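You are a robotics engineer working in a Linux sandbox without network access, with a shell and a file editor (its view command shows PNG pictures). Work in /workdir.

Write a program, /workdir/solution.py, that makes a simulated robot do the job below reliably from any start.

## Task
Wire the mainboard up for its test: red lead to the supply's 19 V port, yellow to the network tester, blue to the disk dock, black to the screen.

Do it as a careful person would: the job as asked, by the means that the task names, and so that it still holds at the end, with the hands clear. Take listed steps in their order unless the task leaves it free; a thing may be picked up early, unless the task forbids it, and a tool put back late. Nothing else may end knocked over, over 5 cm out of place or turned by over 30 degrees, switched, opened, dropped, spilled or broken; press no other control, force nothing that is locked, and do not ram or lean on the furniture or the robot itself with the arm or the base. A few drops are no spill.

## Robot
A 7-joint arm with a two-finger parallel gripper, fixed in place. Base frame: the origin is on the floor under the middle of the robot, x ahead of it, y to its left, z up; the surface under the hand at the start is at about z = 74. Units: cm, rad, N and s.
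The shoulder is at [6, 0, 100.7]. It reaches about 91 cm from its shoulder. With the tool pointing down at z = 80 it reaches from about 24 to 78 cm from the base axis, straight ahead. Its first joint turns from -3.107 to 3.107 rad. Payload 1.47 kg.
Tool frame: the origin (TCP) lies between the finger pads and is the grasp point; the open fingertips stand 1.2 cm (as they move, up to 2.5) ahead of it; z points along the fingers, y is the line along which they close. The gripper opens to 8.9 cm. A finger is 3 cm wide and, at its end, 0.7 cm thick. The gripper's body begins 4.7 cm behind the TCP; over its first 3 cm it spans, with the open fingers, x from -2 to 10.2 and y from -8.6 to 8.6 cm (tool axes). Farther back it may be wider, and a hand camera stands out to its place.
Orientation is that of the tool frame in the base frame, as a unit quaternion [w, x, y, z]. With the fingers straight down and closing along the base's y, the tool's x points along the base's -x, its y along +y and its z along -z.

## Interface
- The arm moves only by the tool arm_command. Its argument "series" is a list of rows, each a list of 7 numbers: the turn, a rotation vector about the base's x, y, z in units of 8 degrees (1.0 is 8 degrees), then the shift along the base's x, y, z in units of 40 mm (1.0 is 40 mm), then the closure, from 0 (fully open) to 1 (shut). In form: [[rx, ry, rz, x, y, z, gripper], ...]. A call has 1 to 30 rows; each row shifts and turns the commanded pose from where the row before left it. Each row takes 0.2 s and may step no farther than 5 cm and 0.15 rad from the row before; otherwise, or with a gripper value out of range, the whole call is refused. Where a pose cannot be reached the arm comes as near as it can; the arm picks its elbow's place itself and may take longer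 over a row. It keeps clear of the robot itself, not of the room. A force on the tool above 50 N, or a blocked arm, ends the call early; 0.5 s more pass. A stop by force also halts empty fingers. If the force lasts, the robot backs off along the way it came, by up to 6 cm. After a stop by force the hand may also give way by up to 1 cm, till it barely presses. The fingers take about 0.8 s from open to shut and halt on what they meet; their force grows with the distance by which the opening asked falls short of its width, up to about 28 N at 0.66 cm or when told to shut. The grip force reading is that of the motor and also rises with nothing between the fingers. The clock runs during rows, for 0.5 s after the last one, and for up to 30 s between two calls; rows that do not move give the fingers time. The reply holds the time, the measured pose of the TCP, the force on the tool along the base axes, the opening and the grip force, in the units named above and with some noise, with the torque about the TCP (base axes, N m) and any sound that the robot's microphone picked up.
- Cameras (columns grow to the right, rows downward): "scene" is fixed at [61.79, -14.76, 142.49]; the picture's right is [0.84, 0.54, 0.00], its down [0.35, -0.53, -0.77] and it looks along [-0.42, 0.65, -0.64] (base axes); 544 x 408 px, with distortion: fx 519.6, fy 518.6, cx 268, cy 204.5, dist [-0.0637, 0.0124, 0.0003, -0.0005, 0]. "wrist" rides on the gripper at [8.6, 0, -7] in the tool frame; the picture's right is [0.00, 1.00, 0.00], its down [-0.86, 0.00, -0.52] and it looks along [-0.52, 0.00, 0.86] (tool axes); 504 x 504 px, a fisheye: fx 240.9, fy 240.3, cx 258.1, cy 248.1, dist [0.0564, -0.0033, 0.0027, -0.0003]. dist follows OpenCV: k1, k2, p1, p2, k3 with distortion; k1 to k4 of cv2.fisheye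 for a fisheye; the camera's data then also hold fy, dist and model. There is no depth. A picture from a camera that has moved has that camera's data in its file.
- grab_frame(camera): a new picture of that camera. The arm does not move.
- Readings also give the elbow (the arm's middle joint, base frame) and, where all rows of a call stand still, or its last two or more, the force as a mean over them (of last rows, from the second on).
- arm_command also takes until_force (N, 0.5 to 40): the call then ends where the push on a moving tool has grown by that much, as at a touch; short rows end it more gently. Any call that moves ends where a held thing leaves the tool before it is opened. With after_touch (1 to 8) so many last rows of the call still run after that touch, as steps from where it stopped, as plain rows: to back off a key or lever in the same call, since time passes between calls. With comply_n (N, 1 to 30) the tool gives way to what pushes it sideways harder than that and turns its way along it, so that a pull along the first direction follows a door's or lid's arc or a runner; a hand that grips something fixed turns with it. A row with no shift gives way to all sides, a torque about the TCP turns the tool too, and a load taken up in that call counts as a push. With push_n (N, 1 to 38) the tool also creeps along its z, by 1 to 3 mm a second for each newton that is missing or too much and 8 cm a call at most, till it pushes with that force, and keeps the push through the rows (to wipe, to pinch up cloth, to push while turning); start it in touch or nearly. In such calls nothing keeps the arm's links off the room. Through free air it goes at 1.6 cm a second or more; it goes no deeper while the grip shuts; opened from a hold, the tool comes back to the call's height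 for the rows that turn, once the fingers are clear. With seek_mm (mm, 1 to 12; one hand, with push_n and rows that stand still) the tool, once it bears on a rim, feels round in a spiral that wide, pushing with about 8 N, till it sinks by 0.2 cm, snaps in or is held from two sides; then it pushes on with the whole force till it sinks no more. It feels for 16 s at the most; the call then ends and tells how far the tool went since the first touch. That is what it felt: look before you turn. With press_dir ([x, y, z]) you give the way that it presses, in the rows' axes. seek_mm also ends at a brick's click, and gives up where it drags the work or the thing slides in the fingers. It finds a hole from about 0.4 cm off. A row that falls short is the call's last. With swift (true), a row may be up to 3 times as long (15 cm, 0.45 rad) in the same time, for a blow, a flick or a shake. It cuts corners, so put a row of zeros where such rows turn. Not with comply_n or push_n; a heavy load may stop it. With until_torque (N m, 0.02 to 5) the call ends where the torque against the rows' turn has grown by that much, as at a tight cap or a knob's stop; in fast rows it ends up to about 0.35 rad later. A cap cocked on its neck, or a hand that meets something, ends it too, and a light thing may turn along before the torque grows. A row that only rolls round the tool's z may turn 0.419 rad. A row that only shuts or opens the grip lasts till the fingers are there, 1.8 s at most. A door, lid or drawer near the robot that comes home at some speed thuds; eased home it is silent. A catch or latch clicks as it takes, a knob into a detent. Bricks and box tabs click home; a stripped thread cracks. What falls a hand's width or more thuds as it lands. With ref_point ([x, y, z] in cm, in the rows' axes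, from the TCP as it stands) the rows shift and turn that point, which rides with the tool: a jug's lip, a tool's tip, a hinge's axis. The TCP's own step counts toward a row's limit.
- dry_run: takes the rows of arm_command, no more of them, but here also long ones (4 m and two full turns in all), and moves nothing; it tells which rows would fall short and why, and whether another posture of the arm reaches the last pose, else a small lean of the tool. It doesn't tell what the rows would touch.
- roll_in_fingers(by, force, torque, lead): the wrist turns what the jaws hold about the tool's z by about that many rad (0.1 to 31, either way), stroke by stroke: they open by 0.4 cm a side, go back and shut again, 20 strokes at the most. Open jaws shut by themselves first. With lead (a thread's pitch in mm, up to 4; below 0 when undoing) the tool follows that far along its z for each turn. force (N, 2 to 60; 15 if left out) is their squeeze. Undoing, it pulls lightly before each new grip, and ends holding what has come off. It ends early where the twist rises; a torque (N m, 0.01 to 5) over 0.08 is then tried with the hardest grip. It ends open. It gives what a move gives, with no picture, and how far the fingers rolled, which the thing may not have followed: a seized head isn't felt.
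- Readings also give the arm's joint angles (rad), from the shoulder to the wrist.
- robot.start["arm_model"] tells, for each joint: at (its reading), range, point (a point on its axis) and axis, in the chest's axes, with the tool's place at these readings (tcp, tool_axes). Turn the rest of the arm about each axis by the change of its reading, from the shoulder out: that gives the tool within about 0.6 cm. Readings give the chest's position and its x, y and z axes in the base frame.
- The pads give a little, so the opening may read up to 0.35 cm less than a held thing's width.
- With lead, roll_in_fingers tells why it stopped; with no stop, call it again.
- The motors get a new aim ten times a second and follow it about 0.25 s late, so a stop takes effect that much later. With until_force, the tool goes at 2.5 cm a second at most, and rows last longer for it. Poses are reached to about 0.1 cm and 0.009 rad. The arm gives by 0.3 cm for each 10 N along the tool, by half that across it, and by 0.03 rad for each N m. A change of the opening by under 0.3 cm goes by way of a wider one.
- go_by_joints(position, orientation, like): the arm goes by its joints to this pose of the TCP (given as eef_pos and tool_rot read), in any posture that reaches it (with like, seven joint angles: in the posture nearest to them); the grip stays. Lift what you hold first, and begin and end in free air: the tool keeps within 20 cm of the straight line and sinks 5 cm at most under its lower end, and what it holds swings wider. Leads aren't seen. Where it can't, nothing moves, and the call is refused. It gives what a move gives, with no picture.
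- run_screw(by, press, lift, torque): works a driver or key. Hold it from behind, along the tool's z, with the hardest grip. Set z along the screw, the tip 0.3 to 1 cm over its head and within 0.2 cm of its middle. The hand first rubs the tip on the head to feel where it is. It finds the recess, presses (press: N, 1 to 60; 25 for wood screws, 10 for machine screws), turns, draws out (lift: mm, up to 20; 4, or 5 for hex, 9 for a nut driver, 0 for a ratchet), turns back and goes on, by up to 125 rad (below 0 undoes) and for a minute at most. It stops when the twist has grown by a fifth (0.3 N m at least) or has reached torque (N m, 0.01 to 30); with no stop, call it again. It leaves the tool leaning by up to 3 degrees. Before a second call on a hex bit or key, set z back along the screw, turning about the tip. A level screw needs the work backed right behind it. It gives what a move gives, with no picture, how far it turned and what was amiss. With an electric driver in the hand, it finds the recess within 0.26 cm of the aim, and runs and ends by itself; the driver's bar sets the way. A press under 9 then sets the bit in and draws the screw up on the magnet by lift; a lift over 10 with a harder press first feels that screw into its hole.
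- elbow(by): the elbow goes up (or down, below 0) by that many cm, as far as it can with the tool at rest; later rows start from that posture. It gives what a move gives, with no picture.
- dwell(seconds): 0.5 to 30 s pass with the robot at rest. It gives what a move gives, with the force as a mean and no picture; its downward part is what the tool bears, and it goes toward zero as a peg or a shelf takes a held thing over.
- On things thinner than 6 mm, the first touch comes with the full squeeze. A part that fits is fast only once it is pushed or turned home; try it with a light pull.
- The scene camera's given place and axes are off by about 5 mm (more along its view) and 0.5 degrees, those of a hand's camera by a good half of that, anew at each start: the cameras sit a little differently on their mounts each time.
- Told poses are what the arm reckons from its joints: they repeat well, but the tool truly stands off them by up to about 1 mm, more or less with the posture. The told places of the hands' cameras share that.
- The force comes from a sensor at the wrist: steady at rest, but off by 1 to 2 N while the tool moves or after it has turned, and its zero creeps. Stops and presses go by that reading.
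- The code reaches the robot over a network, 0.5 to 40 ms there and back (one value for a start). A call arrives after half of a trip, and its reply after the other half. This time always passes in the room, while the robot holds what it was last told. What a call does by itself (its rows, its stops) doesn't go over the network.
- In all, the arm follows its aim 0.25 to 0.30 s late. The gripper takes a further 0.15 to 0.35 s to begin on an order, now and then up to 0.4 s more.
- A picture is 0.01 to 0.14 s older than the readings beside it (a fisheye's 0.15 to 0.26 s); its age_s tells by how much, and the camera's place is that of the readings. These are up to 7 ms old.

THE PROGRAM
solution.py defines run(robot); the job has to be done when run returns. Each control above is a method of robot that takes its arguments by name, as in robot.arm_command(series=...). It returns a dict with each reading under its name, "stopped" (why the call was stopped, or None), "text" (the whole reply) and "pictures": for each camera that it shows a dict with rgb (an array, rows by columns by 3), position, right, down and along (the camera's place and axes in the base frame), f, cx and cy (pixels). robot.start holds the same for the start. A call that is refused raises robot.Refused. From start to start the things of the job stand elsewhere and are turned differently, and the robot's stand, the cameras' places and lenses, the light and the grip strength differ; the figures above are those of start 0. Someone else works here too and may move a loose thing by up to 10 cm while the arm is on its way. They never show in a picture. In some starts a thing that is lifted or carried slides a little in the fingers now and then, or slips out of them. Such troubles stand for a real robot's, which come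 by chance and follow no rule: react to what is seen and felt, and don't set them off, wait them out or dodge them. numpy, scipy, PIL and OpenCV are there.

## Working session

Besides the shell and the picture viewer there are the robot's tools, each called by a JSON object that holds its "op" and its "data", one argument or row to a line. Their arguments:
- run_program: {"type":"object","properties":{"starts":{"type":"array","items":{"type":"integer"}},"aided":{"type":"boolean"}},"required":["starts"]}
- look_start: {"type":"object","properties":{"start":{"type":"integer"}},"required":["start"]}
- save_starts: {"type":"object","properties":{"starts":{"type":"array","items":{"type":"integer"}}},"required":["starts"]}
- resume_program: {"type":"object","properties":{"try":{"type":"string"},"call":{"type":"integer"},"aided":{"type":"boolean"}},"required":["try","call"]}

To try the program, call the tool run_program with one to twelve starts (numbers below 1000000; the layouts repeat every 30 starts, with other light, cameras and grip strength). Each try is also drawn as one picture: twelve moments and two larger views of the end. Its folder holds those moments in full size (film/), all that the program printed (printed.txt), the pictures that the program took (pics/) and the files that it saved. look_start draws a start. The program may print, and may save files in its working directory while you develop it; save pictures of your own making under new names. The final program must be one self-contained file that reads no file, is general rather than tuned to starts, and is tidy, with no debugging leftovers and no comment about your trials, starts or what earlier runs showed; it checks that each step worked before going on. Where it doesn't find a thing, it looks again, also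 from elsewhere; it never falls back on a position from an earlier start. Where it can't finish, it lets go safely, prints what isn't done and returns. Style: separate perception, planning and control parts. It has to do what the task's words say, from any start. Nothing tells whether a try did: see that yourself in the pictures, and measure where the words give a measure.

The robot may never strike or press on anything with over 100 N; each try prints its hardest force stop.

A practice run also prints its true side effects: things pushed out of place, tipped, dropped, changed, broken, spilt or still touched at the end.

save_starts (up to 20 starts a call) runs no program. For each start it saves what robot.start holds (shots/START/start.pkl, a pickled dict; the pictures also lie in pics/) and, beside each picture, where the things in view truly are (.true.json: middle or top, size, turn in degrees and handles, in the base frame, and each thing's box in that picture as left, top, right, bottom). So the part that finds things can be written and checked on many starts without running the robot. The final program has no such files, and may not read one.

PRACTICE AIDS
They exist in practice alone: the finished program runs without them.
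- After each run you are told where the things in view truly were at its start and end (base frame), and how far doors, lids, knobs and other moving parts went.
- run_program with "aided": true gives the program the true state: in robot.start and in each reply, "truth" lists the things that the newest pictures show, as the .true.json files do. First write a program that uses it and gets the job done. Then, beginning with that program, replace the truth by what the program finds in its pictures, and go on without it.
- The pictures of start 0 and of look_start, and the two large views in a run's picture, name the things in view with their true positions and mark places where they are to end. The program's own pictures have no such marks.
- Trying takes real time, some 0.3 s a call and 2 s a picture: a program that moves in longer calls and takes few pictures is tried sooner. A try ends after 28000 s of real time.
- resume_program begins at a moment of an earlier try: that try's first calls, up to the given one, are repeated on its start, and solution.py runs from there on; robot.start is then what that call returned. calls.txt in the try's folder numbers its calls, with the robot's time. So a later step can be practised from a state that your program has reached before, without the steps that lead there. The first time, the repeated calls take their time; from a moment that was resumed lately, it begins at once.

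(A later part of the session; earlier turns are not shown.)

{"op": "run_program", "data": {
  "starts": [20,21,22,23,24,25,26,27,28,29]
}}

```text
start 20: the program ran to its end; ended at 512 s after 311 calls; force stops 0; side effects: none; picture: runs/020_start20/film.png
truly, at the start (base frame, cm): red lead middle [15.0, 54.7, 74.3]; red plug middle [21.6, 63.9, 74.5], turned -52.0 degrees; red plug middle [25.4, 59.0, 74.5], turned -52.0 degrees; yellow lead middle [26.9, 39.3, 74.4]; yellow plug middle [29.0, 50.6, 74.6], turned -26.0 degrees; yellow plug middle [34.5, 47.9, 74.6], turned -27.0 degrees; blue lead middle [33.6, 41.9, 74.2]; blue plug middle [42.9, 48.3, 74.4], turned -72.0 degrees; blue plug middle [44.9, 42.4, 74.4], turned -72.0 degrees; black lead middle [29.3, 28.2, 74.2]; black plug middle [36.0, 37.4, 74.5], turned -52.0 degrees; black plug middle [39.8, 32.5, 74.5], turned -52.0 degrees
truly, at the end (base frame, cm): red lead middle [26.2, 55.6, 75.3]; red plug middle [28.5, 68.1, 76.4], turned -45.0 degrees; red plug middle [38.7, 57.8, 76.6], turned -45.0 degrees; yellow lead middle [30.5, 53.3, 77.0]; yellow plug middle [35.7, 64.6, 81.4], turned -45.0 degrees; yellow plug middle [41.8, 55.0, 76.6], turned -45.0 degrees; blue lead middle [41.0, 40.4, 75.2]; blue plug middle [44.7, 51.9, 76.6], turned -45.0 degrees; blue plug middle [52.6, 43.9, 76.4], turned -45.0 degrees; black lead middle [47.5, 36.8, 76.8]; black plug middle [47.6, 48.9, 76.6], turned -45.0 degrees; black plug middle [58.8, 41.2, 81.2], turned -45.0 degrees; red tape gun middle [11.5, 73.6, 76.9], turned 55.0 degrees; hinge box middle [11.5, 94.3, 75.2], turned 45.0 degrees; brown carton right top flap middle [0.9, 90.0, 74.4], turned to -0.0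 degrees (shut 90.0, open 0.0); brown carton right wall middle [-4.7, 84.3, 74.4], turned to 2.0 degrees (shut 90.0, open 0.0)
truly, parts that move: brown carton right wall turns from 90 (shut) to 0 (open) degrees: 2 at the start, 2 to 2 on the way, 2 at the end; brown carton right bottom flap turns from 90 (shut) to 0 (open) degrees: -0 at the start, -0 to -0 on the way, -0 at the end; brown carton right top flap turns from 90 (shut) to 0 (open) degrees: -0 at the start, -0 to -0 on the way, -0 at the end; brown carton back top flap turns from 90 (shut) to 0 (open) degrees: 0 at the start, 0 to 0 on the way, 0 at the end
The black lead: something is in the fingers' way.
Done: the red lead joins board DC IN and supply left.
Done: the yellow lead joins board LAN and tester LAN.
Done: the blue lead joins board USB and dock USB.
Done: the black lead joins board VIDEO and screen VIDEO.

start 21: the program ran to its end; ended at 506 s after 316 calls; force stops 0; side effects: none; picture: runs/020_start21/film.png
truly, at the start (base frame, cm): red lead middle [18.9, 43.1, 74.3]; red plug middle [23.5, 53.4, 74.5], turned -40.0 degrees; red plug middle [28.3, 49.4, 74.5], turned -40.0 degrees; yellow lead middle [27.3, 39.9, 74.3]; yellow plug middle [35.8, 47.6, 74.6], turned -63.0 degrees; yellow plug middle [38.6, 42.1, 74.6], turned -63.0 degrees; blue lead middle [43.4, 29.5, 74.2]; blue plug middle [48.2, 39.8, 74.4], turned -41.0 degrees; blue plug middle [52.9, 35.7, 74.4], turned -41.0 degrees; black lead middle [41.3, 19.2, 74.3]; black plug middle [50.1, 26.4, 74.5], turned -65.0 degrees; black plug middle [52.5, 20.7, 74.5], turned -67.0 degrees; red tape gun middle [15.1, 63.0, 76.9], turned 55.0 degrees
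truly, at the end (base frame, cm): red lead middle [29.8, 44.9, 75.3]; red plug middle [32.0, 57.5, 76.4], turned -45.0 degrees; red plug middle [42.3, 47.2, 76.6], turned -45.0 degrees; yellow lead middle [34.0, 42.8, 76.9]; yellow plug middle [39.3, 54.0, 81.4], turned -45.0 degrees; yellow plug middle [45.3, 44.3, 76.7], turned -45.0 degrees; blue lead middle [46.4, 28.6, 75.5]; blue plug middle [48.2, 41.2, 76.5], turned -44.0 degrees; blue plug middle [55.9, 33.3, 76.3], turned -47.0 degrees; black lead middle [49.8, 27.2, 76.7]; black plug middle [51.1, 38.3, 76.7], turned -45.0 degrees; black plug middle [62.3, 30.6, 81.1], turned -45.0 degrees; red tape gun middle [15.1, 63.0, 76.9], turned 55.0 degrees; hinge box middle [15.1, 83.7, 75.2], turned 45.0 degrees; brown carton right top flap middle [4.5, 79.4, 74.4], turned to -0.0 degrees (shut 90.0, open 0.0); brown carton right wall middle [-1.2, 73.7, 74.4], turned to 2.0 degrees (shut 90.0, open 0.0)
truly, parts that move: brown carton right wall turns from 90 (shut) to 0 (open) degrees: 2 at the start, 2 to 2 on the way, 2 at the end; brown carton right bottom flap turns from 90 (shut) to 0 (open) degrees: -0 at the start, -0 to -0 on the way, -0 at the end; brown carton right top flap turns from 90 (shut) to 0 (open) degrees: -0 at the start, -0 to -0 on the way, -0 at the end; brown carton back top flap turns from 90 (shut) to 0 (open) degrees: 0 at the start, 0 to 0 on the way, 0 at the end
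Done: the red lead joins board DC IN and supply left.
Done: the yellow lead joins board LAN and tester LAN.
Done: the blue lead joins board USB and dock USB.
Done: the black lead joins board VIDEO and screen VIDEO.

start 22: the program ran to its end; ended at 445 s after 283 calls; force stops 0; side effects: none; picture: runs/020_start22/film.png
truly, at the start (base frame, cm): red lead middle [18.7, 39.4, 74.3]; red plug middle [23.5, 49.7, 74.5], turned -41.0 degrees; red plug middle [28.2, 45.7, 74.5], turned -41.0 degrees; yellow lead middle [31.7, 39.9, 74.3]; yellow plug middle [37.6, 49.8, 74.6], turned -46.0 degrees; yellow plug middle [41.9, 45.4, 74.6], turned -46.0 degrees; blue lead middle [40.8, 24.2, 74.3]; blue plug middle [40.8, 34.9, 74.4], turned -6.0 degrees; blue plug middle [47.0, 34.2, 74.4], turned -6.0 degrees; black lead middle [36.8, 17.5, 74.2]; black plug middle [41.8, 27.6, 74.5], turned -42.0 degrees; black plug middle [46.4, 23.5, 74.5], turned -42.0 degrees
truly, at the end (base frame, cm): red lead middle [29.7, 45.0, 75.3]; red plug middle [32.0, 57.5, 76.4], turned -45.0 degrees; red plug middle [42.3, 47.2, 76.6], turned -45.0 degrees; yellow lead middle [34.2, 42.6, 76.8]; yellow plug middle [39.3, 54.0, 81.4], turned -45.0 degrees; yellow plug middle [45.4, 44.4, 76.6], turned -45.0 degrees; blue lead middle [43.8, 30.9, 75.3]; blue plug middle [48.2, 41.3, 76.6], turned -45.0 degrees; blue plug middle [56.1, 33.3, 76.4], turned -45.0 degrees; black lead middle [50.8, 26.3, 76.7]; black plug middle [51.2, 38.3, 76.6], turned -45.0 degrees; black plug middle [62.3, 30.7, 81.1], turned -45.0 degrees; red tape gun middle [15.1, 63.0, 76.9], turned 55.0 degrees; hinge box middle [15.1, 83.7, 75.2], turned 45.0 degrees; brown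 carton right top flap middle [4.5, 79.4, 74.4], turned to -0.0 degrees (shut 90.0, open 0.0); brown carton right wall middle [-1.2, 73.7, 74.4], turned to 2.0 degrees (shut 90.0, open 0.0)
truly, parts that move: brown carton right wall turns from 90 (shut) to 0 (open) degrees: 2 at the start, 2 to 2 on the way, 2 at the end; brown carton right bottom flap turns from 90 (shut) to 0 (open) degrees: -0 at the start, -0 to -0 on the way, -0 at the end; brown carton right top flap turns from 90 (shut) to 0 (open) degrees: -0 at the start, -0 to -0 on the way, -0 at the end; brown carton back top flap turns from 90 (shut) to 0 (open) degrees: 0 at the start, 0 to 0 on the way, 0 at the end
Done: the red lead joins board DC IN and supply left.
Done: the yellow lead joins board LAN and tester LAN.
Done: the blue lead joins board USB and dock USB.
Done: the black lead joins board VIDEO and screen VIDEO.

start 23: the program ran to its end; ended at 418 s after 268 calls; force stops 0; side effects: none; picture: runs/020_start23/film.png
truly, at the start (base frame, cm): red lead middle [21.0, 51.7, 74.3]; red plug middle [26.3, 61.8, 74.5], turned -44.0 degrees; red plug middle [30.7, 57.5, 74.5], turned -44.0 degrees; yellow lead middle [38.3, 40.8, 74.3]; yellow plug middle [38.8, 52.3, 74.6], turned -18.0 degrees; yellow plug middle [44.6, 50.4, 74.6], turned -18.0 degrees; blue lead middle [43.8, 32.3, 74.2]; blue plug middle [45.1, 43.6, 74.4], turned -22.0 degrees; blue plug middle [50.8, 41.2, 74.4], turned -22.0 degrees; black lead middle [51.1, 22.2, 74.3]; black plug middle [54.0, 33.2, 74.5], turned -31.0 degrees; black plug middle [59.3, 30.0, 74.5], turned -31.0 degrees
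truly, at the end (base frame, cm): red lead middle [29.8, 51.9, 75.2]; red plug middle [32.0, 64.5, 76.4], turned -45.0 degrees; red plug middle [42.3, 54.3, 76.5], turned -45.0 degrees; yellow lead middle [33.9, 50.2, 76.8]; yellow plug middle [39.3, 61.1, 81.4], turned -45.0 degrees; yellow plug middle [45.4, 51.4, 76.6], turned -45.0 degrees; blue lead middle [44.5, 37.0, 75.3]; blue plug middle [48.2, 48.3, 76.6], turned -45.0 degrees; blue plug middle [56.1, 40.4, 76.4], turned -45.0 degrees; black lead middle [50.4, 33.6, 77.0]; black plug middle [51.2, 45.3, 76.6], turned -45.0 degrees; black plug middle [62.3, 37.7, 81.2], turned -45.0 degrees; red tape gun middle [15.1, 70.1, 76.9], turned 55.0 degrees; hinge box middle [15.1, 90.7, 75.2], turned 45.0 degrees; brown carton right top flap middle [4.5, 86.5, 74.4], turned to -0.0 degrees (shut 90.0, open 0.0); brown carton right wall middle [-1.2, 80.8, 74.4], turned to 2.0 degrees (shut 90.0, open 0.0)
truly, parts that move: brown carton right bottom flap turns from 90 (shut) to 0 (open) degrees: -0 at the start, -0 to -0 on the way, -0 at the end; brown carton back top flap turns from 90 (shut) to 0 (open) degrees: 0 at the start, 0 to 0 on the way, 0 at the end; brown carton right top flap turns from 90 (shut) to 0 (open) degrees: -0 at the start, -0 to -0 on the way, -0 at the end; brown carton right wall turns from 90 (shut) to 0 (open) degrees: 2 at the start, 2 to 2 on the way, 2 at the end
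Done: the red lead joins board DC IN and supply left.
Done: the yellow lead joins board LAN and tester LAN.
Done: the blue lead joins board USB and dock USB.
Done: the black lead joins board VIDEO and screen VIDEO.

start 24: the program ran to its end; ended at 525 s after 321 calls; force stops 0; side effects: none; picture: runs/020_start24/film.png
truly, at the start (base frame, cm): red lead middle [20.4, 44.8, 74.3]; red plug middle [27.7, 53.4, 74.5], turned -56.0 degrees; red plug middle [31.1, 48.3, 74.5], turned -56.0 degrees; yellow lead middle [31.8, 33.5, 74.3]; yellow plug middle [37.4, 43.6, 74.6], turned -45.0 degrees; yellow plug middle [41.8, 39.2, 74.6], turned -45.0 degrees; blue lead middle [40.7, 29.1, 74.2]; blue plug middle [48.3, 37.5, 74.4], turned -58.0 degrees; blue plug middle [51.6, 32.3, 74.4], turned -58.0 degrees; black lead middle [53.4, 26.2, 74.3]; black plug middle [58.5, 36.4, 74.5], turned -42.0 degrees; black plug middle [63.0, 32.2, 74.5], turned -42.0 degrees
truly, at the end (base frame, cm): red lead middle [32.9, 48.9, 75.4]; red plug middle [35.6, 61.0, 76.4], turned -45.0 degrees; red plug middle [45.8, 50.8, 76.6], turned -45.0 degrees; yellow lead middle [37.7, 46.1, 76.8]; yellow plug middle [42.8, 57.5, 81.4], turned -45.0 degrees; yellow plug middle [48.9, 47.9, 76.6], turned -45.0 degrees; blue lead middle [48.2, 33.2, 75.3]; blue plug middle [51.7, 44.8, 76.6], turned -45.0 degrees; blue plug middle [59.6, 36.9, 76.4], turned -45.0 degrees; black lead middle [54.0, 30.1, 76.7]; black plug middle [54.7, 41.8, 76.6], turned -45.0 degrees; black plug middle [65.9, 34.2, 81.2], turned -45.0 degrees; red tape gun middle [18.6, 66.5, 76.9], turned 55.0 degrees; hinge box middle [18.6, 87.2, 75.2], turned 45.0 degrees; brown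 carton right top flap middle [8.0, 82.9, 74.4], turned to -0.0 degrees (shut 90.0, open 0.0); brown carton right wall middle [2.4, 77.3, 74.4], turned to 2.0 degrees (shut 90.0, open 0.0)
truly, parts that move: brown carton right wall turns from 90 (shut) to 0 (open) degrees: 2 at the start, 2 to 2 on the way, 2 at the end; brown carton right bottom flap turns from 90 (shut) to 0 (open) degrees: -0 at the start, -0 to -0 on the way, -0 at the end; brown carton right top flap turns from 90 (shut) to 0 (open) degrees: -0 at the start, -0 to -0 on the way, -0 at the end
Done: the red lead joins board DC IN and supply left.
Done: the yellow lead joins board LAN and tester LAN.
Done: the blue lead joins board USB and dock USB.
Done: the black lead joins board VIDEO and screen VIDEO.

start 25: the program ran to its end; ended at 396 s after 265 calls; force stops 0; side effects: none; picture: runs/020_start25/film.png
truly, at the start (base frame, cm): red lead middle [9.4, 46.8, 74.4]; red plug middle [12.9, 57.2, 74.5], turned -36.0 degrees; red plug middle [17.0, 55.2, 74.9], turned -28.0 degrees; yellow lead middle [16.3, 51.7, 74.3]; yellow plug middle [25.7, 58.3, 74.6], turned -71.0 degrees; yellow plug middle [27.8, 52.4, 74.6], turned -70.0 degrees; blue lead middle [28.3, 36.7, 74.2]; blue plug middle [36.4, 44.7, 74.4], turned -61.0 degrees; blue plug middle [39.4, 39.2, 74.4], turned -61.0 degrees; black lead middle [35.9, 24.6, 74.3]; black plug middle [41.6, 34.4, 74.5], turned -46.0 degrees; black plug middle [45.9, 30.0, 74.5], turned -46.0 degrees; red tape gun middle [4.5, 73.6, 76.9], turned 55.0 degrees
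truly, at the end (base frame, cm): red lead middle [19.1, 55.6, 75.3]; red plug middle [21.4, 68.1, 76.4], turned -45.0 degrees; red plug middle [31.6, 57.8, 76.6], turned -45.0 degrees; yellow lead middle [23.6, 53.2, 76.8]; yellow plug middle [28.7, 64.6, 81.4], turned -45.0 degrees; yellow plug middle [34.8, 55.0, 76.6], turned -45.0 degrees; blue lead middle [34.1, 40.3, 75.2]; blue plug middle [37.6, 51.9, 76.6], turned -45.0 degrees; blue plug middle [45.5, 43.9, 76.4], turned -45.0 degrees; black lead middle [39.7, 37.1, 76.9]; black plug middle [40.5, 48.8, 76.5], turned -45.0 degrees; black plug middle [51.7, 41.3, 81.2], turned -45.0 degrees; red tape gun middle [4.5, 73.6, 76.9], turned 55.0 degrees; hinge box middle [4.5, 94.3, 75.2], turned 45.0 degrees; brown carton right top flap middle [-6.2, 90.0, 74.4], turned to -0.0 degrees (shut 90.0, open 0.0); brown carton right wall middle [-11.8, 84.3, 74.4], turned to 2.0 degrees (shut 90.0, open 0.0)
truly, parts that move: brown carton right wall turns from 90 (shut) to 0 (open) degrees: 2 at the start, 2 to 2 on the way, 2 at the end; brown carton right bottom flap turns from 90 (shut) to 0 (open) degrees: -0 at the start, -0 to -0 on the way, -0 at the end; brown carton right top flap turns from 90 (shut) to 0 (open) degrees: -0 at the start, -0 to -0 on the way, -0 at the end; brown carton back top flap turns from 90 (shut) to 0 (open) degrees: 0 at the start, 0 to 0 on the way, 0 at the end
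Done: the red lead joins board DC IN and supply left.
Done: the yellow lead joins board LAN and tester LAN.
Done: the blue lead joins board USB and dock USB.
Done: the black lead joins board VIDEO and screen VIDEO.

start 26: the program ran to its end; ended at 504 s after 298 calls; force stops 0; side effects: none; picture: runs/020_start26/film.png
truly, at the start (base frame, cm): red lead middle [19.8, 44.7, 74.3]; red plug middle [20.3, 56.1, 74.5], turned -19.0 degrees; red plug middle [26.2, 54.1, 74.5], turned -19.0 degrees; yellow lead middle [22.6, 32.2, 74.3]; yellow plug middle [28.6, 42.1, 74.6], turned -47.0 degrees; yellow plug middle [32.8, 37.5, 74.6], turned -47.0 degrees; blue lead middle [29.6, 28.1, 74.2]; blue plug middle [37.3, 36.4, 74.4], turned -59.0 degrees; blue plug middle [40.5, 31.1, 74.4], turned -59.0 degrees; black lead middle [40.0, 11.8, 74.3]; black plug middle [40.8, 23.1, 74.5], turned -20.0 degrees; black plug middle [46.6, 21.0, 74.5], turned -20.0 degrees; red tape gun middle [8.0, 63.0, 76.9], turned 55.0 degrees; brown carton right bottom flap middle [-13.9, 68.1, 74.4], turned to -0.0 degrees (shut 90.0, open 0.0)
truly, at the end (base frame, cm): red lead middle [22.6, 45.0, 75.3]; red plug middle [24.9, 57.5, 76.4], turned -45.0 degrees; red plug middle [35.2, 47.2, 76.6], turned -45.0 degrees; yellow lead middle [27.1, 42.6, 76.8]; yellow plug middle [32.2, 54.0, 81.4], turned -45.0 degrees; yellow plug middle [38.3, 44.4, 76.6], turned -45.0 degrees; blue lead middle [37.4, 29.9, 75.2]; blue plug middle [41.1, 41.2, 76.6], turned -45.0 degrees; blue plug middle [49.0, 33.3, 76.4], turned -45.0 degrees; black lead middle [43.3, 26.5, 77.1]; black plug middle [44.1, 38.3, 76.6], turned -45.0 degrees; black plug middle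 [55.3, 30.6, 81.3], turned -45.0 degrees; red tape gun middle [8.0, 63.0, 76.9], turned 55.0 degrees; hinge box middle [8.0, 83.7, 75.2], turned 45.0 degrees; brown carton right top flap middle [-2.6, 79.4, 74.4], turned to -0.0 degrees (shut 90.0, open 0.0); brown carton right wall middle [-8.3, 73.7, 74.4], turned to 2.0 degrees (shut 90.0, open 0.0)
truly, parts that move: brown carton right bottom flap turns from 90 (shut) to 0 (open) degrees: -0 at the start, -0 to -0 on the way, -0 at the end; brown carton right top flap turns from 90 (shut) to 0 (open) degrees: -0 at the start, -0 to -0 on the way, -0 at the end; brown carton right wall turns from 90 (shut) to 0 (open) degrees: 2 at the start, 2 to 2 on the way, 2 at the end; brown carton back top flap turns from 90 (shut) to 0 (open) degrees: 0 at the start, 0 to 0 on the way, 0 at the end
Done: the red lead joins board DC IN and supply left.
Done: the yellow lead joins board LAN and tester LAN.
Done: the blue lead joins board USB and dock USB.
Done: the black lead joins board VIDEO and screen VIDEO.

start 27: the program ran to its end; ended at 454 s after 283 calls; force stops 0; side effects: none; picture: runs/020_start27/film.png
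truly, at the start (base frame, cm): red lead middle [9.5, 57.9, 74.3]; red plug middle [15.9, 67.3, 74.5], turned -51.0 degrees; red plug middle [19.9, 62.5, 74.5], turned -51.0 degrees; yellow lead middle [21.3, 46.2, 74.3]; yellow plug middle [25.8, 56.8, 74.6], turned -39.0 degrees; yellow plug middle [30.6, 52.9, 74.6], turned -39.0 degrees; blue lead middle [36.2, 32.2, 74.2]; blue plug middle [39.1, 43.1, 74.4], turned -31.0 degrees; blue plug middle [44.4, 39.9, 74.4], turned -30.0 degrees; black lead middle [37.8, 21.0, 74.4]; black plug middle [37.3, 32.3, 74.6], turned -14.0 degrees; black plug middle [43.4, 30.9, 74.5], turned -13.0 degrees
truly, at the end (base frame, cm): red lead middle [19.1, 55.6, 75.3]; red plug middle [21.4, 68.1, 76.4], turned -45.0 degrees; red plug middle [31.6, 57.8, 76.6], turned -45.0 degrees; yellow lead middle [23.5, 53.3, 76.8]; yellow plug middle [28.6, 64.6, 81.4], turned -46.0 degrees; yellow plug middle [34.8, 55.0, 76.6], turned -45.0 degrees; blue lead middle [34.1, 40.3, 75.3]; blue plug middle [37.6, 51.9, 76.6], turned -45.0 degrees; blue plug middle [45.5, 43.9, 76.4], turned -45.0 degrees; black lead middle [39.8, 37.1, 77.0]; black plug middle [40.6, 48.9, 76.6], turned -45.0 degrees; black plug middle [51.7, 41.2, 81.2], turned -45.0 degrees; red tape gun middle [4.5, 73.6, 76.9], turned 55.0 degrees; hinge box middle [4.5, 94.3, 75.2], turned 45.0 degrees; brown carton right top flap middle [-6.2, 90.0, 74.4], turned to -0.0 degrees (shut 90.0, open 0.0); brown carton right wall middle [-11.8, 84.3, 74.4], turned to 2.0 degrees (shut 90.0, open 0.0)
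truly, parts that move: brown carton right top flap turns from 90 (shut) to 0 (open) degrees: -0 at the start, -0 to -0 on the way, -0 at the end; brown carton right wall turns from 90 (shut) to 0 (open) degrees: 2 at the start, 2 to 2 on the way, 2 at the end; brown carton right bottom flap turns from 90 (shut) to 0 (open) degrees: -0 at the start, -0 to -0 on the way, -0 at the end; brown carton back top flap turns from 90 (shut) to 0 (open) degrees: 0 at the start, 0 to 0 on the way, 0 at the end
Done: the red lead joins board DC IN and supply left.
Done: the yellow lead joins board LAN and tester LAN.
Done: the blue lead joins board USB and dock USB.
Done: the black lead joins board VIDEO and screen VIDEO.

start 28: the program ran to its end; ended at 466 s after 297 calls; force stops 0; side effects: none; picture: runs/020_start28/film.png
truly, at the start (base frame, cm): red lead middle [26.8, 43.6, 74.3]; red plug middle [30.8, 54.3, 74.5], turned -37.0 degrees; red plug middle [35.7, 50.6, 74.5], turned -37.0 degrees; yellow lead middle [32.6, 37.6, 74.3]; yellow plug middle [38.0, 47.8, 74.6], turned -44.0 degrees; yellow plug middle [42.5, 43.5, 74.6], turned -44.0 degrees; blue lead middle [35.6, 23.4, 74.2]; blue plug middle [38.3, 34.3, 74.4], turned -28.0 degrees; blue plug middle [43.7, 31.4, 74.4], turned -34.0 degrees; black lead middle [46.4, 22.7, 74.3]; black plug middle [55.6, 29.3, 74.5], turned -71.0 degrees; black plug middle [57.6, 23.5, 74.5], turned -71.0 degrees; red tape gun middle [15.1, 63.0, 76.9], turned 55.0 degrees
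truly, at the end (base frame, cm): red lead middle [29.8, 44.8, 75.3]; red plug middle [32.0, 57.4, 76.4], turned -44.0 degrees; red plug middle [42.3, 47.2, 76.6], turned -45.0 degrees; yellow lead middle [33.9, 43.0, 76.8]; yellow plug middle [39.3, 54.0, 81.4], turned -45.0 degrees; yellow plug middle [45.4, 44.4, 76.6], turned -45.0 degrees; blue lead middle [44.6, 29.7, 75.3]; blue plug middle [48.2, 41.2, 76.6], turned -45.0 degrees; blue plug middle [56.1, 33.3, 76.4], turned -45.0 degrees; black lead middle [50.6, 26.5, 76.7]; black plug middle [51.2, 38.3, 76.6], turned -45.0 degrees; black plug middle [62.3, 30.6, 81.2], turned -45.0 degrees; red tape gun middle [15.1, 63.0, 76.9], turned 55.0 degrees; hinge box middle [15.1, 83.7, 75.2], turned 45.0 degrees; brown carton right top flap middle [4.5, 79.4, 74.4], turned to -0.0 degrees (shut 90.0, open 0.0); brown carton right wall middle [-1.2, 73.7, 74.4], turned to 2.0 degrees (shut 90.0, open 0.0)
truly, parts that move: brown carton right bottom flap turns from 90 (shut) to 0 (open) degrees: -0 at the start, -0 to -0 on the way, -0 at the end; brown carton right top flap turns from 90 (shut) to 0 (open) degrees: -0 at the start, -0 to -0 on the way, -0 at the end; brown carton right wall turns from 90 (shut) to 0 (open) degrees: 2 at the start, 2 to 2 on the way, 2 at the end
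Done: the red lead joins board DC IN and supply left.
Done: the yellow lead joins board LAN and tester LAN.
Done: the blue lead joins board USB and dock USB.
Done: the black lead joins board VIDEO and screen VIDEO.

start 29: the program ran to its end; ended at 456 s after 272 calls; force stops 0; side effects: none; picture: runs/020_start29/film.png
truly, at the start (base frame, cm): red lead middle [29.0, 38.2, 74.3]; red plug middle [27.9, 49.9, 74.5], turned -14.0 degrees; red plug middle [34.1, 47.9, 74.6], turned -10.0 degrees; yellow lead middle [33.3, 38.5, 74.4]; yellow plug middle [39.9, 47.4, 74.6], turned -61.0 degrees; yellow plug middle [44.7, 42.5, 74.6], turned -54.0 degrees; blue lead middle [39.2, 31.3, 74.2]; blue plug middle [49.5, 36.1, 74.4], turned -81.0 degrees; blue plug middle [50.5, 30.0, 74.4], turned -81.0 degrees; black lead middle [45.8, 14.2, 74.3]; black plug middle [51.2, 24.1, 74.5], turned -45.0 degrees; black plug middle [55.6, 19.7, 74.5], turned -45.0 degrees
truly, at the end (base frame, cm): red lead middle [29.7, 45.0, 75.3]; red plug middle [32.0, 57.4, 76.4], turned -44.0 degrees; red plug middle [42.2, 47.2, 76.7], turned -45.0 degrees; yellow lead middle [34.0, 42.7, 77.0]; yellow plug middle [39.3, 54.0, 81.4], turned -45.0 degrees; yellow plug middle [45.4, 44.4, 76.6], turned -45.0 degrees; blue lead middle [44.7, 29.6, 75.3]; blue plug middle [48.2, 41.2, 76.6], turned -45.0 degrees; blue plug middle [56.1, 33.3, 76.4], turned -45.0 degrees; black lead middle [50.4, 26.5, 77.0]; black plug middle [51.2, 38.3, 76.6], turned -45.0 degrees; black plug middle [62.3, 30.6, 81.2], turned -45.0 degrees; red tape gun middle [15.1, 63.0, 76.9], turned 55.0 degrees; hinge box middle [15.1, 83.7, 75.2], turned 45.0 degrees; brown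 carton right top flap middle [4.5, 79.4, 74.4], turned to -0.0 degrees (shut 90.0, open 0.0); brown carton right wall middle [-1.2, 73.7, 74.4], turned to 2.0 degrees (shut 90.0, open 0.0)
truly, parts that move: brown carton right top flap turns from 90 (shut) to 0 (open) degrees: -0 at the start, -0 to -0 on the way, -0 at the end; brown carton right wall turns from 90 (shut) to 0 (open) degrees: 2 at the start, 2 to 2 on the way, 2 at the end; brown carton right bottom flap turns from 90 (shut) to 0 (open) degrees: -0 at the start, -0 to -0 on the way, -0 at the end
The yellow lead: the plug slipped out of the fingers.
Done: the red lead joins board DC IN and supply left.
Done: the yellow lead joins board LAN and tester LAN.
Done: the blue lead joins board USB and dock USB.
Done: the black lead joins board VIDEO and screen VIDEO.
```

```bash
cd /workdir && md5sum solution.py bak/final020.py && wc solution.py && ls runs | tail -15 && ls runs/020_start21 runs/020_start29 && cat runs/020_start29/printed.txt && cat runs/020_start21/printed.txt && cat runs/020_start20/printed.txt
```

```text
2d039560d34465b0685e6b0de375992d  solution.py
2d039560d34465b0685e6b0de375992d  bak/final020.py
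 1286  7365 62749 solution.py
017_start9034
018_start300018
019_start63
019_start67
019_start76
020_start20
020_start21
020_start22
020_start23
020_start24
020_start25
020_start26
020_start27
020_start28
020_start29
runs/020_start21:
calls.txt
film
film.png
pics
printed.txt
solution.py

runs/020_start29:
calls.txt
film
film.png
pics
printed.txt
solution.py
The yellow lead: the plug slipped out of the fingers.
Done: the red lead joins board DC IN and supply left.
Done: the yellow lead joins board LAN and tester LAN.
Done: the blue lead joins board USB and dock USB.
Done: the black lead joins board VIDEO and screen VIDEO.
Done: the red lead joins board DC IN and supply left.
Done: the yellow lead joins board LAN and tester LAN.
Done: the blue lead joins board USB and dock USB.
Done: the black lead joins board VIDEO and screen VIDEO.
The black lead: something is in the fingers' way.
Done: the red lead joins board DC IN and supply left.
Done: the yellow lead joins board LAN and tester LAN.
Done: the blue lead joins board USB and dock USB.
Done: the black lead joins board VIDEO and screen VIDEO.
```

View /workdir/runs/020_start21/film.png

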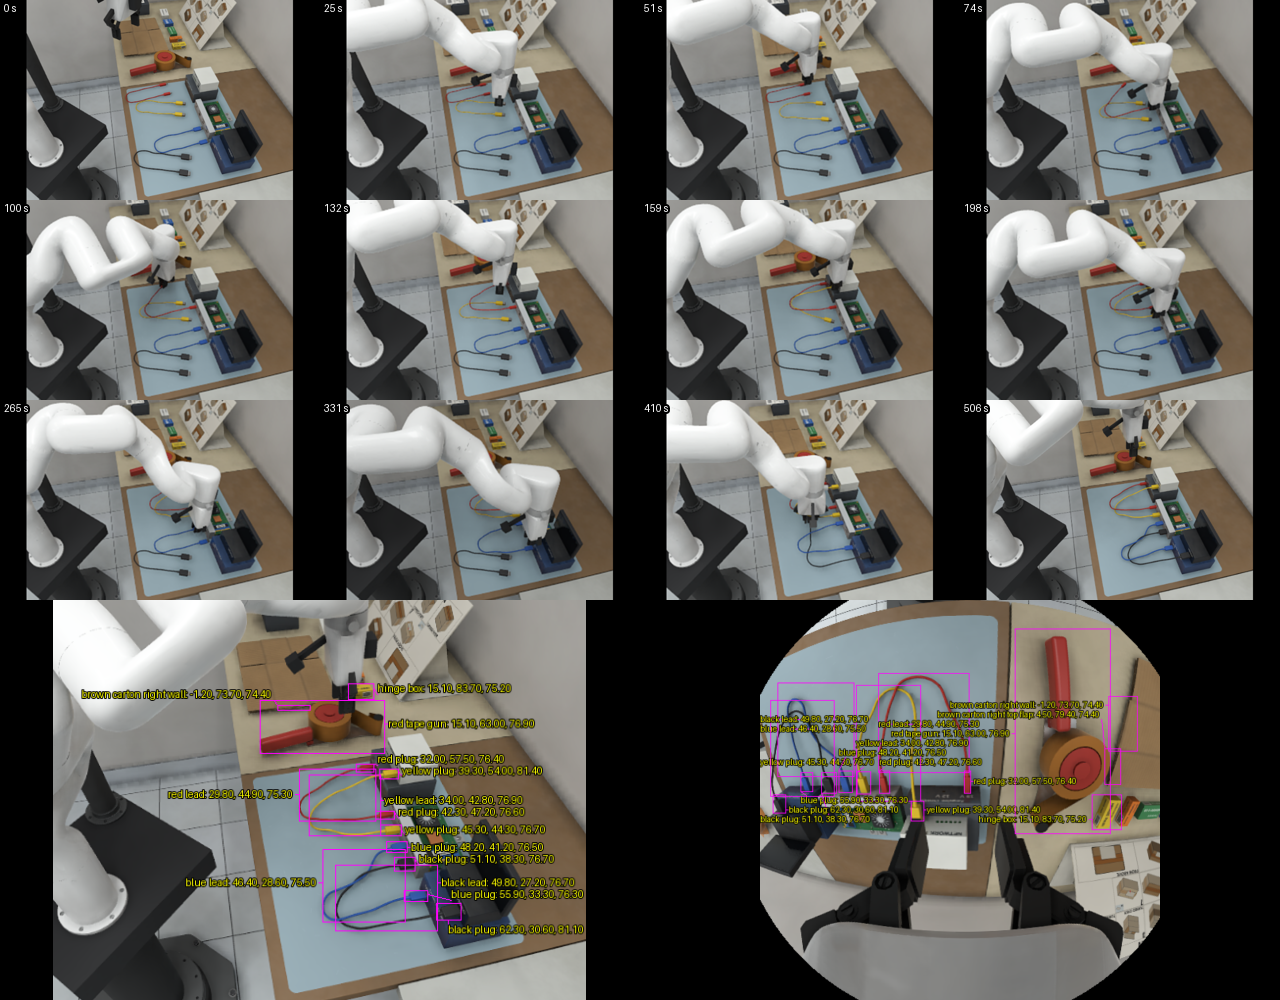

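View /workdir/runs/020_start29/film.png

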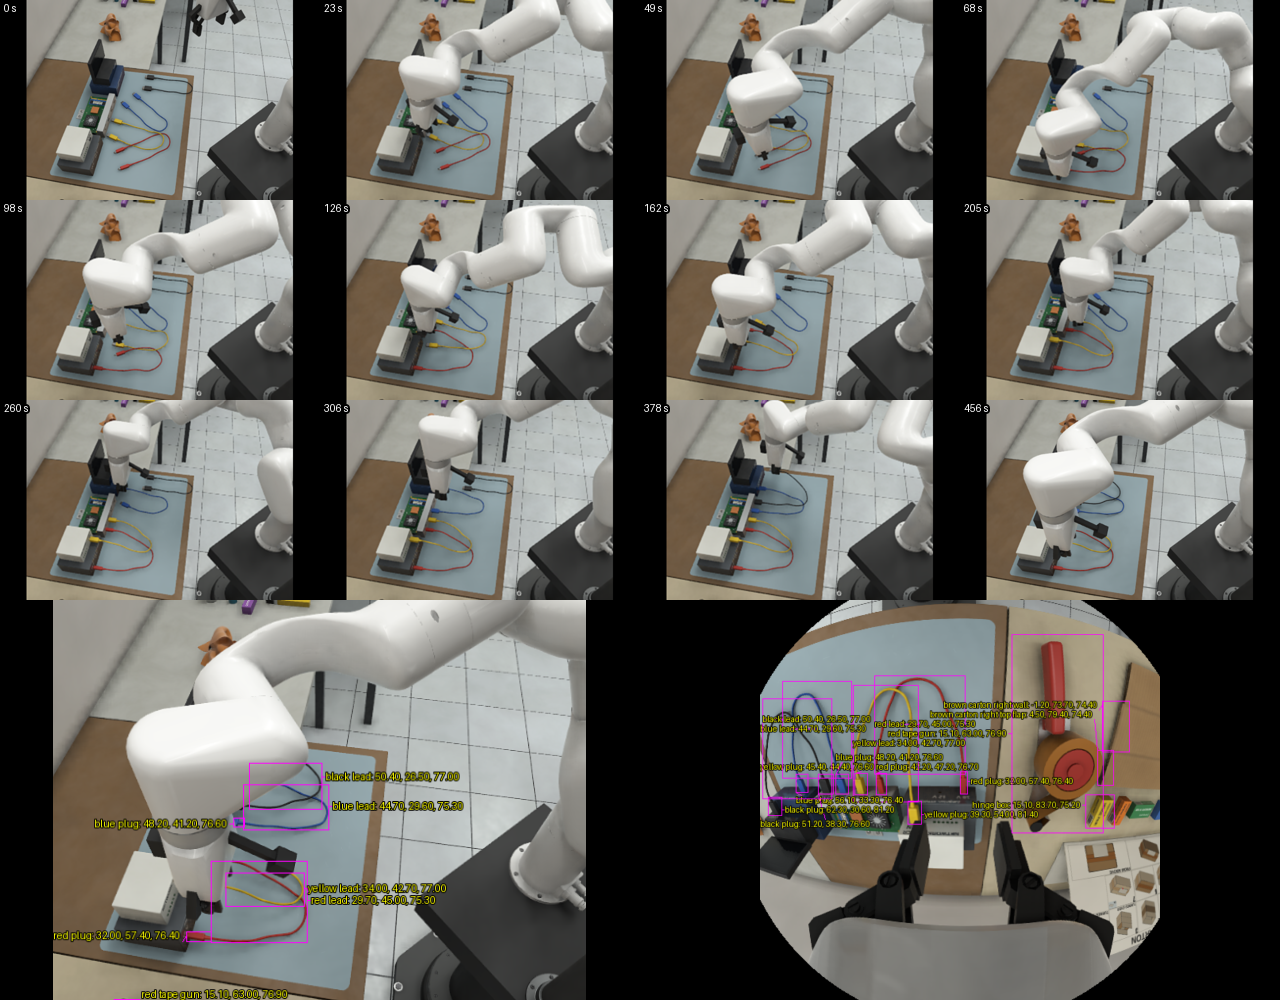

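```bash
cd /workdir && for s in 20 21 22 23 24 25 26 27 28 29; do echo "== $s: $(ls runs/020_start$s/pics | grep -c png) pics; $(grep red runs/020_start$s/printed.txt)"; done; ls runs/020_start29/pics | grep png | tr '\n' ' '; echo; sed -n 1,140p runs/020_start29/calls.txt | cut -c1-170
```

```text
== 20: 47 pics; Done: the red lead joins board DC IN and supply left.
== 21: 46 pics; Done: the red lead joins board DC IN and supply left.
== 22: 43 pics; Done: the red lead joins board DC IN and supply left.
== 23: 41 pics; Done: the red lead joins board DC IN and supply left.
== 24: 47 pics; Done: the red lead joins board DC IN and supply left.
== 25: 41 pics; Done: the red lead joins board DC IN and supply left.
== 26: 44 pics; Done: the red lead joins board DC IN and supply left.
== 27: 43 pics; Done: the red lead joins board DC IN and supply left.
== 28: 45 pics; Done: the red lead joins board DC IN and supply left.
== 29: 41 pics; Done: the red lead joins board DC IN and supply left.
000_scene.png 000_wrist.png 003_wrist.png 006_wrist.png 008_wrist.png 010_wrist.png 013_wrist.png 018_wrist.png 021_wrist.png 040_wrist.png 044_wrist.png 068_wrist.png 072_wrist.png 076_wrist.png 100_wrist.png 104_wrist.png 108_wrist.png 130_wrist.png 134_wrist.png 137_wrist.png 159_wrist.png 162_wrist.png 166_wrist.png 187_wrist.png 190_wrist.png 194_wrist.png 215_wrist.png 218_wrist.png 221_wrist.png 242_wrist.png 246_wrist.png 249_wrist.png 269_wrist.png 272_wrist.png 278_wrist.png 283_wrist.png 288_wrist.png 294_wrist.png 299_wrist.png 305_wrist.png 310_wrist.png 
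1 2.7 s go_by_joints
2 3.7 s arm_command
3 3.7 s grab_frame
4 5.9 s arm_command
5 5.9 s grab_frame
6 7.9 s arm_command
7 7.9 s grab_frame
8 9.9 s arm_command
9 9.9 s grab_frame
10 11.9 s arm_command
11 11.9 s grab_frame
12 13.1 s arm_command
13 13.8 s arm_command
14 15.1 s go_by_joints
15 16.9 s arm_command
16 16.9 s grab_frame
17 20.5 s arm_command
18 20.5 s grab_frame
19 22.9 s arm_command
20 26.0 s arm_command
21 28.6 s arm_command
22 29.9 s arm_command
23 31.7 s arm_command
24 32.4 s arm_command
25 33.4 s arm_command
26 34.5 s arm_command
27 37.7 s arm_command
28 39.2 s arm_command
29 40.4 s arm_command
30 41.4 s arm_command
31 42.3 s go_by_joints
32 43.4 s arm_command
33 43.5 s grab_frame
34 49.5 s go_by_joints
35 50.8 s arm_command
36 50.9 s grab_frame
37 53.2 s arm_command
38 56.4 s arm_command
39 58.9 s arm_command
40 60.3 s arm_command
41 62.0 s arm_command
42 63.4 s arm_command
43 65.0 s arm_command
44 66.5 s arm_command
45 67.7 s arm_command
46 70.8 s arm_command
47 77.9 s arm_command
48 79.0 s arm_command
49 80.4 s arm_command
50 81.2 s arm_command
51 82.7 s arm_command
52 83.9 s arm_command
53 85.0 s arm_command
54 86.3 s arm_command
55 86.4 s grab_frame
56 88.0 s go_by_joints
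57 89.4 s arm_command
58 89.4 s grab_frame
59 97.7 s go_by_joints
60 99.1 s arm_command
61 99.1 s grab_frame
62 101.9 s arm_command
63 105.0 s arm_command
64 107.6 s arm_command
65 108.4 s arm_command
66 109.7 s arm_command
67 111.3 s arm_command
68 112.7 s arm_command
69 114.2 s arm_command
70 115.8 s arm_command
71 116.9 s arm_command
72 119.4 s arm_command
73 123.5 s arm_command
74 124.7 s arm_command
75 126.0 s arm_command
76 126.8 s arm_command
77 128.3 s arm_command
78 129.5 s arm_command
79 130.5 s arm_command
80 132.0 s arm_command
81 132.0 s grab_frame
82 133.7 s go_by_joints
83 134.8 s arm_command
84 134.8 s grab_frame
85 144.9 s go_by_joints
86 146.2 s arm_command
87 146.2 s grab_frame
88 148.4 s arm_command
89 151.6 s arm_command
90 154.2 s arm_command
91 155.3 s arm_command
92 157.1 s arm_command
93 158.6 s arm_command
94 159.6 s arm_command
95 160.7 s arm_command
96 162.5 s arm_command
97 166.1 s arm_command
98 174.1 s arm_command
99 175.3 s arm_command
100 176.7 s arm_command
101 177.4 s arm_command
102 179.0 s arm_command
103 180.1 s arm_command
104 181.2 s arm_command
105 182.8 s arm_command
106 182.8 s grab_frame
107 184.1 s go_by_joints
108 185.4 s arm_command
109 185.5 s grab_frame
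110 187.7 s go_by_joints
111 189.1 s arm_command
112 189.1 s grab_frame
113 191.3 s arm_command
114 194.4 s arm_command
115 197.0 s arm_command
116 198.3 s arm_command
117 199.9 s arm_command
118 201.3 s arm_command
119 202.6 s arm_command
120 204.2 s arm_command
121 205.3 s arm_command
122 208.6 s arm_command
123 216.4 s arm_command
124 217.5 s arm_command
125 218.9 s arm_command
126 219.6 s arm_command
127 221.4 s arm_command
128 222.6 s arm_command
129 223.7 s arm_command
130 225.1 s arm_command
131 225.1 s grab_frame
132 226.3 s go_by_joints
133 227.5 s arm_command
134 227.5 s grab_frame
135 230.9 s go_by_joints
136 232.8 s arm_command
137 232.8 s grab_frame
138 234.9 s arm_command
139 238.1 s arm_command
140 240.6 s arm_command
```

```bash
cd /workdir && sed -n 1,140p solution.py
```

```text
"""Wires the mainboard up: each of the four leads goes from the board to its device."""
from collections import namedtuple
from contextlib import contextmanager
from functools import lru_cache

import cv2
import numpy as np
from scipy.ndimage import maximum_filter
from scipy.optimize import least_squares
from scipy.spatial.transform import Rotation

# ======================================================================================
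# Geometry (cm, rad)
# ======================================================================================

X, Y, Z = np.eye(3)


def turn(vector):
    return cv2.Rodrigues(np.asarray(vector, float))[0]


def turn_vector(matrix):
    return Rotation.from_matrix(matrix).as_rotvec()


def wrap(angle):
    return (angle + np.pi) % (2 * np.pi) - np.pi


def unit(vectors):
    return vectors / (np.linalg.norm(vectors, axis=-1, keepdims=True) + 1e-12)


def grid(xs, ys, zs):
    return np.stack(np.meshgrid(xs, ys, zs, indexing="ij"), axis=-1).reshape(-1, 3).astype(float)


def sheet(xs, ys, z=0.0):
    return grid(xs, ys, z).reshape(len(xs), len(ys), 3)


class Pose:
    """A place p and axes R; `a @ b` chains poses, `a(points)` maps points to the parent."""

    def __init__(self, p=(0, 0, 0), R=np.eye(3)):
        self.p, self.R = np.array(p, float), np.array(R, float)

    def __matmul__(self, other):
        return Pose(self(other.p), self.R @ other.R)

    def __call__(self, points):
        return np.asarray(points, float) @ self.R.T + self.p

    def inverse(self):
        return Pose(-self.p @ self.R, self.R.T)

    def shifted(self, by):
        return Pose(self.p + by, self.R)

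    @property
    def heading(self):
        return np.arctan2(self.R[1, 0], self.R[0, 0])


def level(p, heading):
    return Pose(p, turn(heading * Z))


def hand_pose(p, heading, lean=0.0):
    """Fingers down and leaning towards `heading`, the hand camera behind them."""
    return Pose(p, turn(heading * Z) @ turn((np.pi - lean) * Y))


def between(a, b, share):
    return Pose(a.p + share * (b.p - a.p), turn(share * turn_vector(b.R @ a.R.T)) @ a.R)


# ======================================================================================
# What the things look like
#
# Bench frame: on the mat under the middle of the board's port panel; x points into the
# devices, y to the left. Plug frame: middle of the body's front face; x along the tip.
# ======================================================================================

TABLE_HEIGHT = 74.0
MAT_SIZE = np.array([43.0, 50.0])
MAT_MIDDLE = -6.1
TABLE_EDGE = -29.7

FULL_OPENING = 8.9
FINGER_HALF_WIDTH = 1.405
FINGER_THICKNESS = 0.845

Mark = namedtuple("Mark", "style text width height place")
PORTS = {
    "board DC IN": Mark("round hole", "", 0.65, 0.65, (0, 6.3, 2.6)),
    "board LAN": Mark("hole", "", 1.3, 0.92, (0, 2.1, 2.6)),
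    "board USB": Mark("hole", "", 1.34, 0.58, (0, -2.1, 2.6)),
    "board VIDEO": Mark("hole", "", 1.52, 0.58, (0, -6.3, 2.6)),
    "supply left": Mark("round rimmed hole", "", 0.72, 0.72, (0, 20.8, 2.4)),
    "supply right": Mark("round rimmed hole", "", 0.72, 0.72, (0, 16.8, 2.4)),
    "tester LAN": Mark("hole", "", 1.3, 0.92, (2.5, 13.2, 7.4)),
    "dock USB": Mark("rimmed hole", "", 1.38, 0.64, (0, -13.3, 2.4)),
    "screen VIDEO": Mark("rim", "", 1.58, 0.64, (2.5, -19.6, 7.2)),
}
LABELS = [
    Mark("dark", "DC IN", 2.85, 0.78, (0.04, 6.31, 3.96)),
    Mark("dark", "LAN", 2.3, 0.8, (0.04, 2.07, 3.96)),
    Mark("dark", "USB", 2.3, 0.8, (0.04, -2.08, 3.96)),
    Mark("dark", "VIDEO", 3.3, 0.75, (0.04, -6.26, 3.96)),
    Mark("light", "POWER", 3.2, 0.65, (0.04, 14.82, 5.16)),
    Mark("dark", "LAN", 2.3, 0.8, (2.54, 13.17, 8.75)),
    Mark("light", "USB", 2.3, 0.8, (0.04, -13.29, 3.76)),
    Mark("light", "VIDEO", 3.3, 0.75, (2.54, -19.56, 8.56)),
]
LABEL_OVER_PORT = np.array([0.04, -0.03, 1.36])
MARKS = list(PORTS.values()) + LABELS

# Each device as a box: its lowest and its highest corner.
DEVICES = {
    "board": ((0, -8.4, 0), (16, 8.4, 4.7)),
    "supply": ((0, 10.7, 0), (14, 22.9, 5.7)),
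    "dock": ((0, -22.9, 0), (14, -10.7, 5.6)),
    "tester": ((2.5, 11.1, 0), (14, 20.8, 10.6)),
    "screen's foot": ((2.5, -22.1, 0), (14, -11.4, 9.5)),
    "screen": ((8, -26, 0), (12, -8, 20.5)),
}


def in_device(places, margin):
    """Whether places on the mat lie within a margin of where a device stands."""
    boxes = np.array(list(DEVICES.values()))[..., :2]
    places = np.asarray(places)[..., None, :2]
    return ((places > boxes[:, 0] - margin) & (places < boxes[:, 1] + margin)).all(axis=-1).any(axis=-1)


Lead = namedtuple("Lead", "colour width height tip_length tip_width tip_height")
LEADS = [
    Lead("red", 1.1, 1.1, 1.0, 0.55, 0.55),
```

```bash
cd /workdir && ls runs/020_start20/pics | grep png | head -12 | tr '\n' ' '; cat runs/020_start20/pics/010_wrist.json; echo; python3 - <<'E'
import cv2, glob, json, numpy as np
def proj(cam, P):
    p=np.array(cam['position']); R=np.array([cam['right'],cam['down'],cam['along']])
    q=(P-p)@R.T
    r=np.hypot(q[...,0],q[...,1]); th=np.arctan2(r,q[...,2]); k=cam['dist']
    td=th*(1+k[0]*th**2+k[1]*th**4+k[2]*th**6+k[3]*th**8)
    return np.stack([cam['cx']+cam['f']*td*q[...,0]/r, cam['cy']+cam.get('fy',cam['f'])*td*q[...,1]/r],-1)
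rows=[]
for s in range(20,30):
    fs=sorted(glob.glob(f'runs/020_start{s}/pics/*_wrist.png'))
    tiles=[]
    for f in fs[2:6]+fs[-2:]:
        im=cv2.imread(f); 
        t=cv2.resize(im[60:340,110:400],(210,200))
        cv2.putText(t,f'{s}:{f.split("/")[-1][:3]}',(2,12),0,0.45,(0,255,255),1)
        tiles.append(t)
    rows.append(np.hstack(tiles))
cv2.imwrite('/tmp/m.png',np.vstack(rows[:5]))
E
```

```text
000_scene.png 000_wrist.png 004_wrist.png 006_wrist.png 008_wrist.png 011_wrist.png 013_wrist.png 019_wrist.png 022_wrist.png 046_wrist.png 050_wrist.png 052_wrist.png cat: runs/020_start20/pics/010_wrist.json: No such file or directory
```

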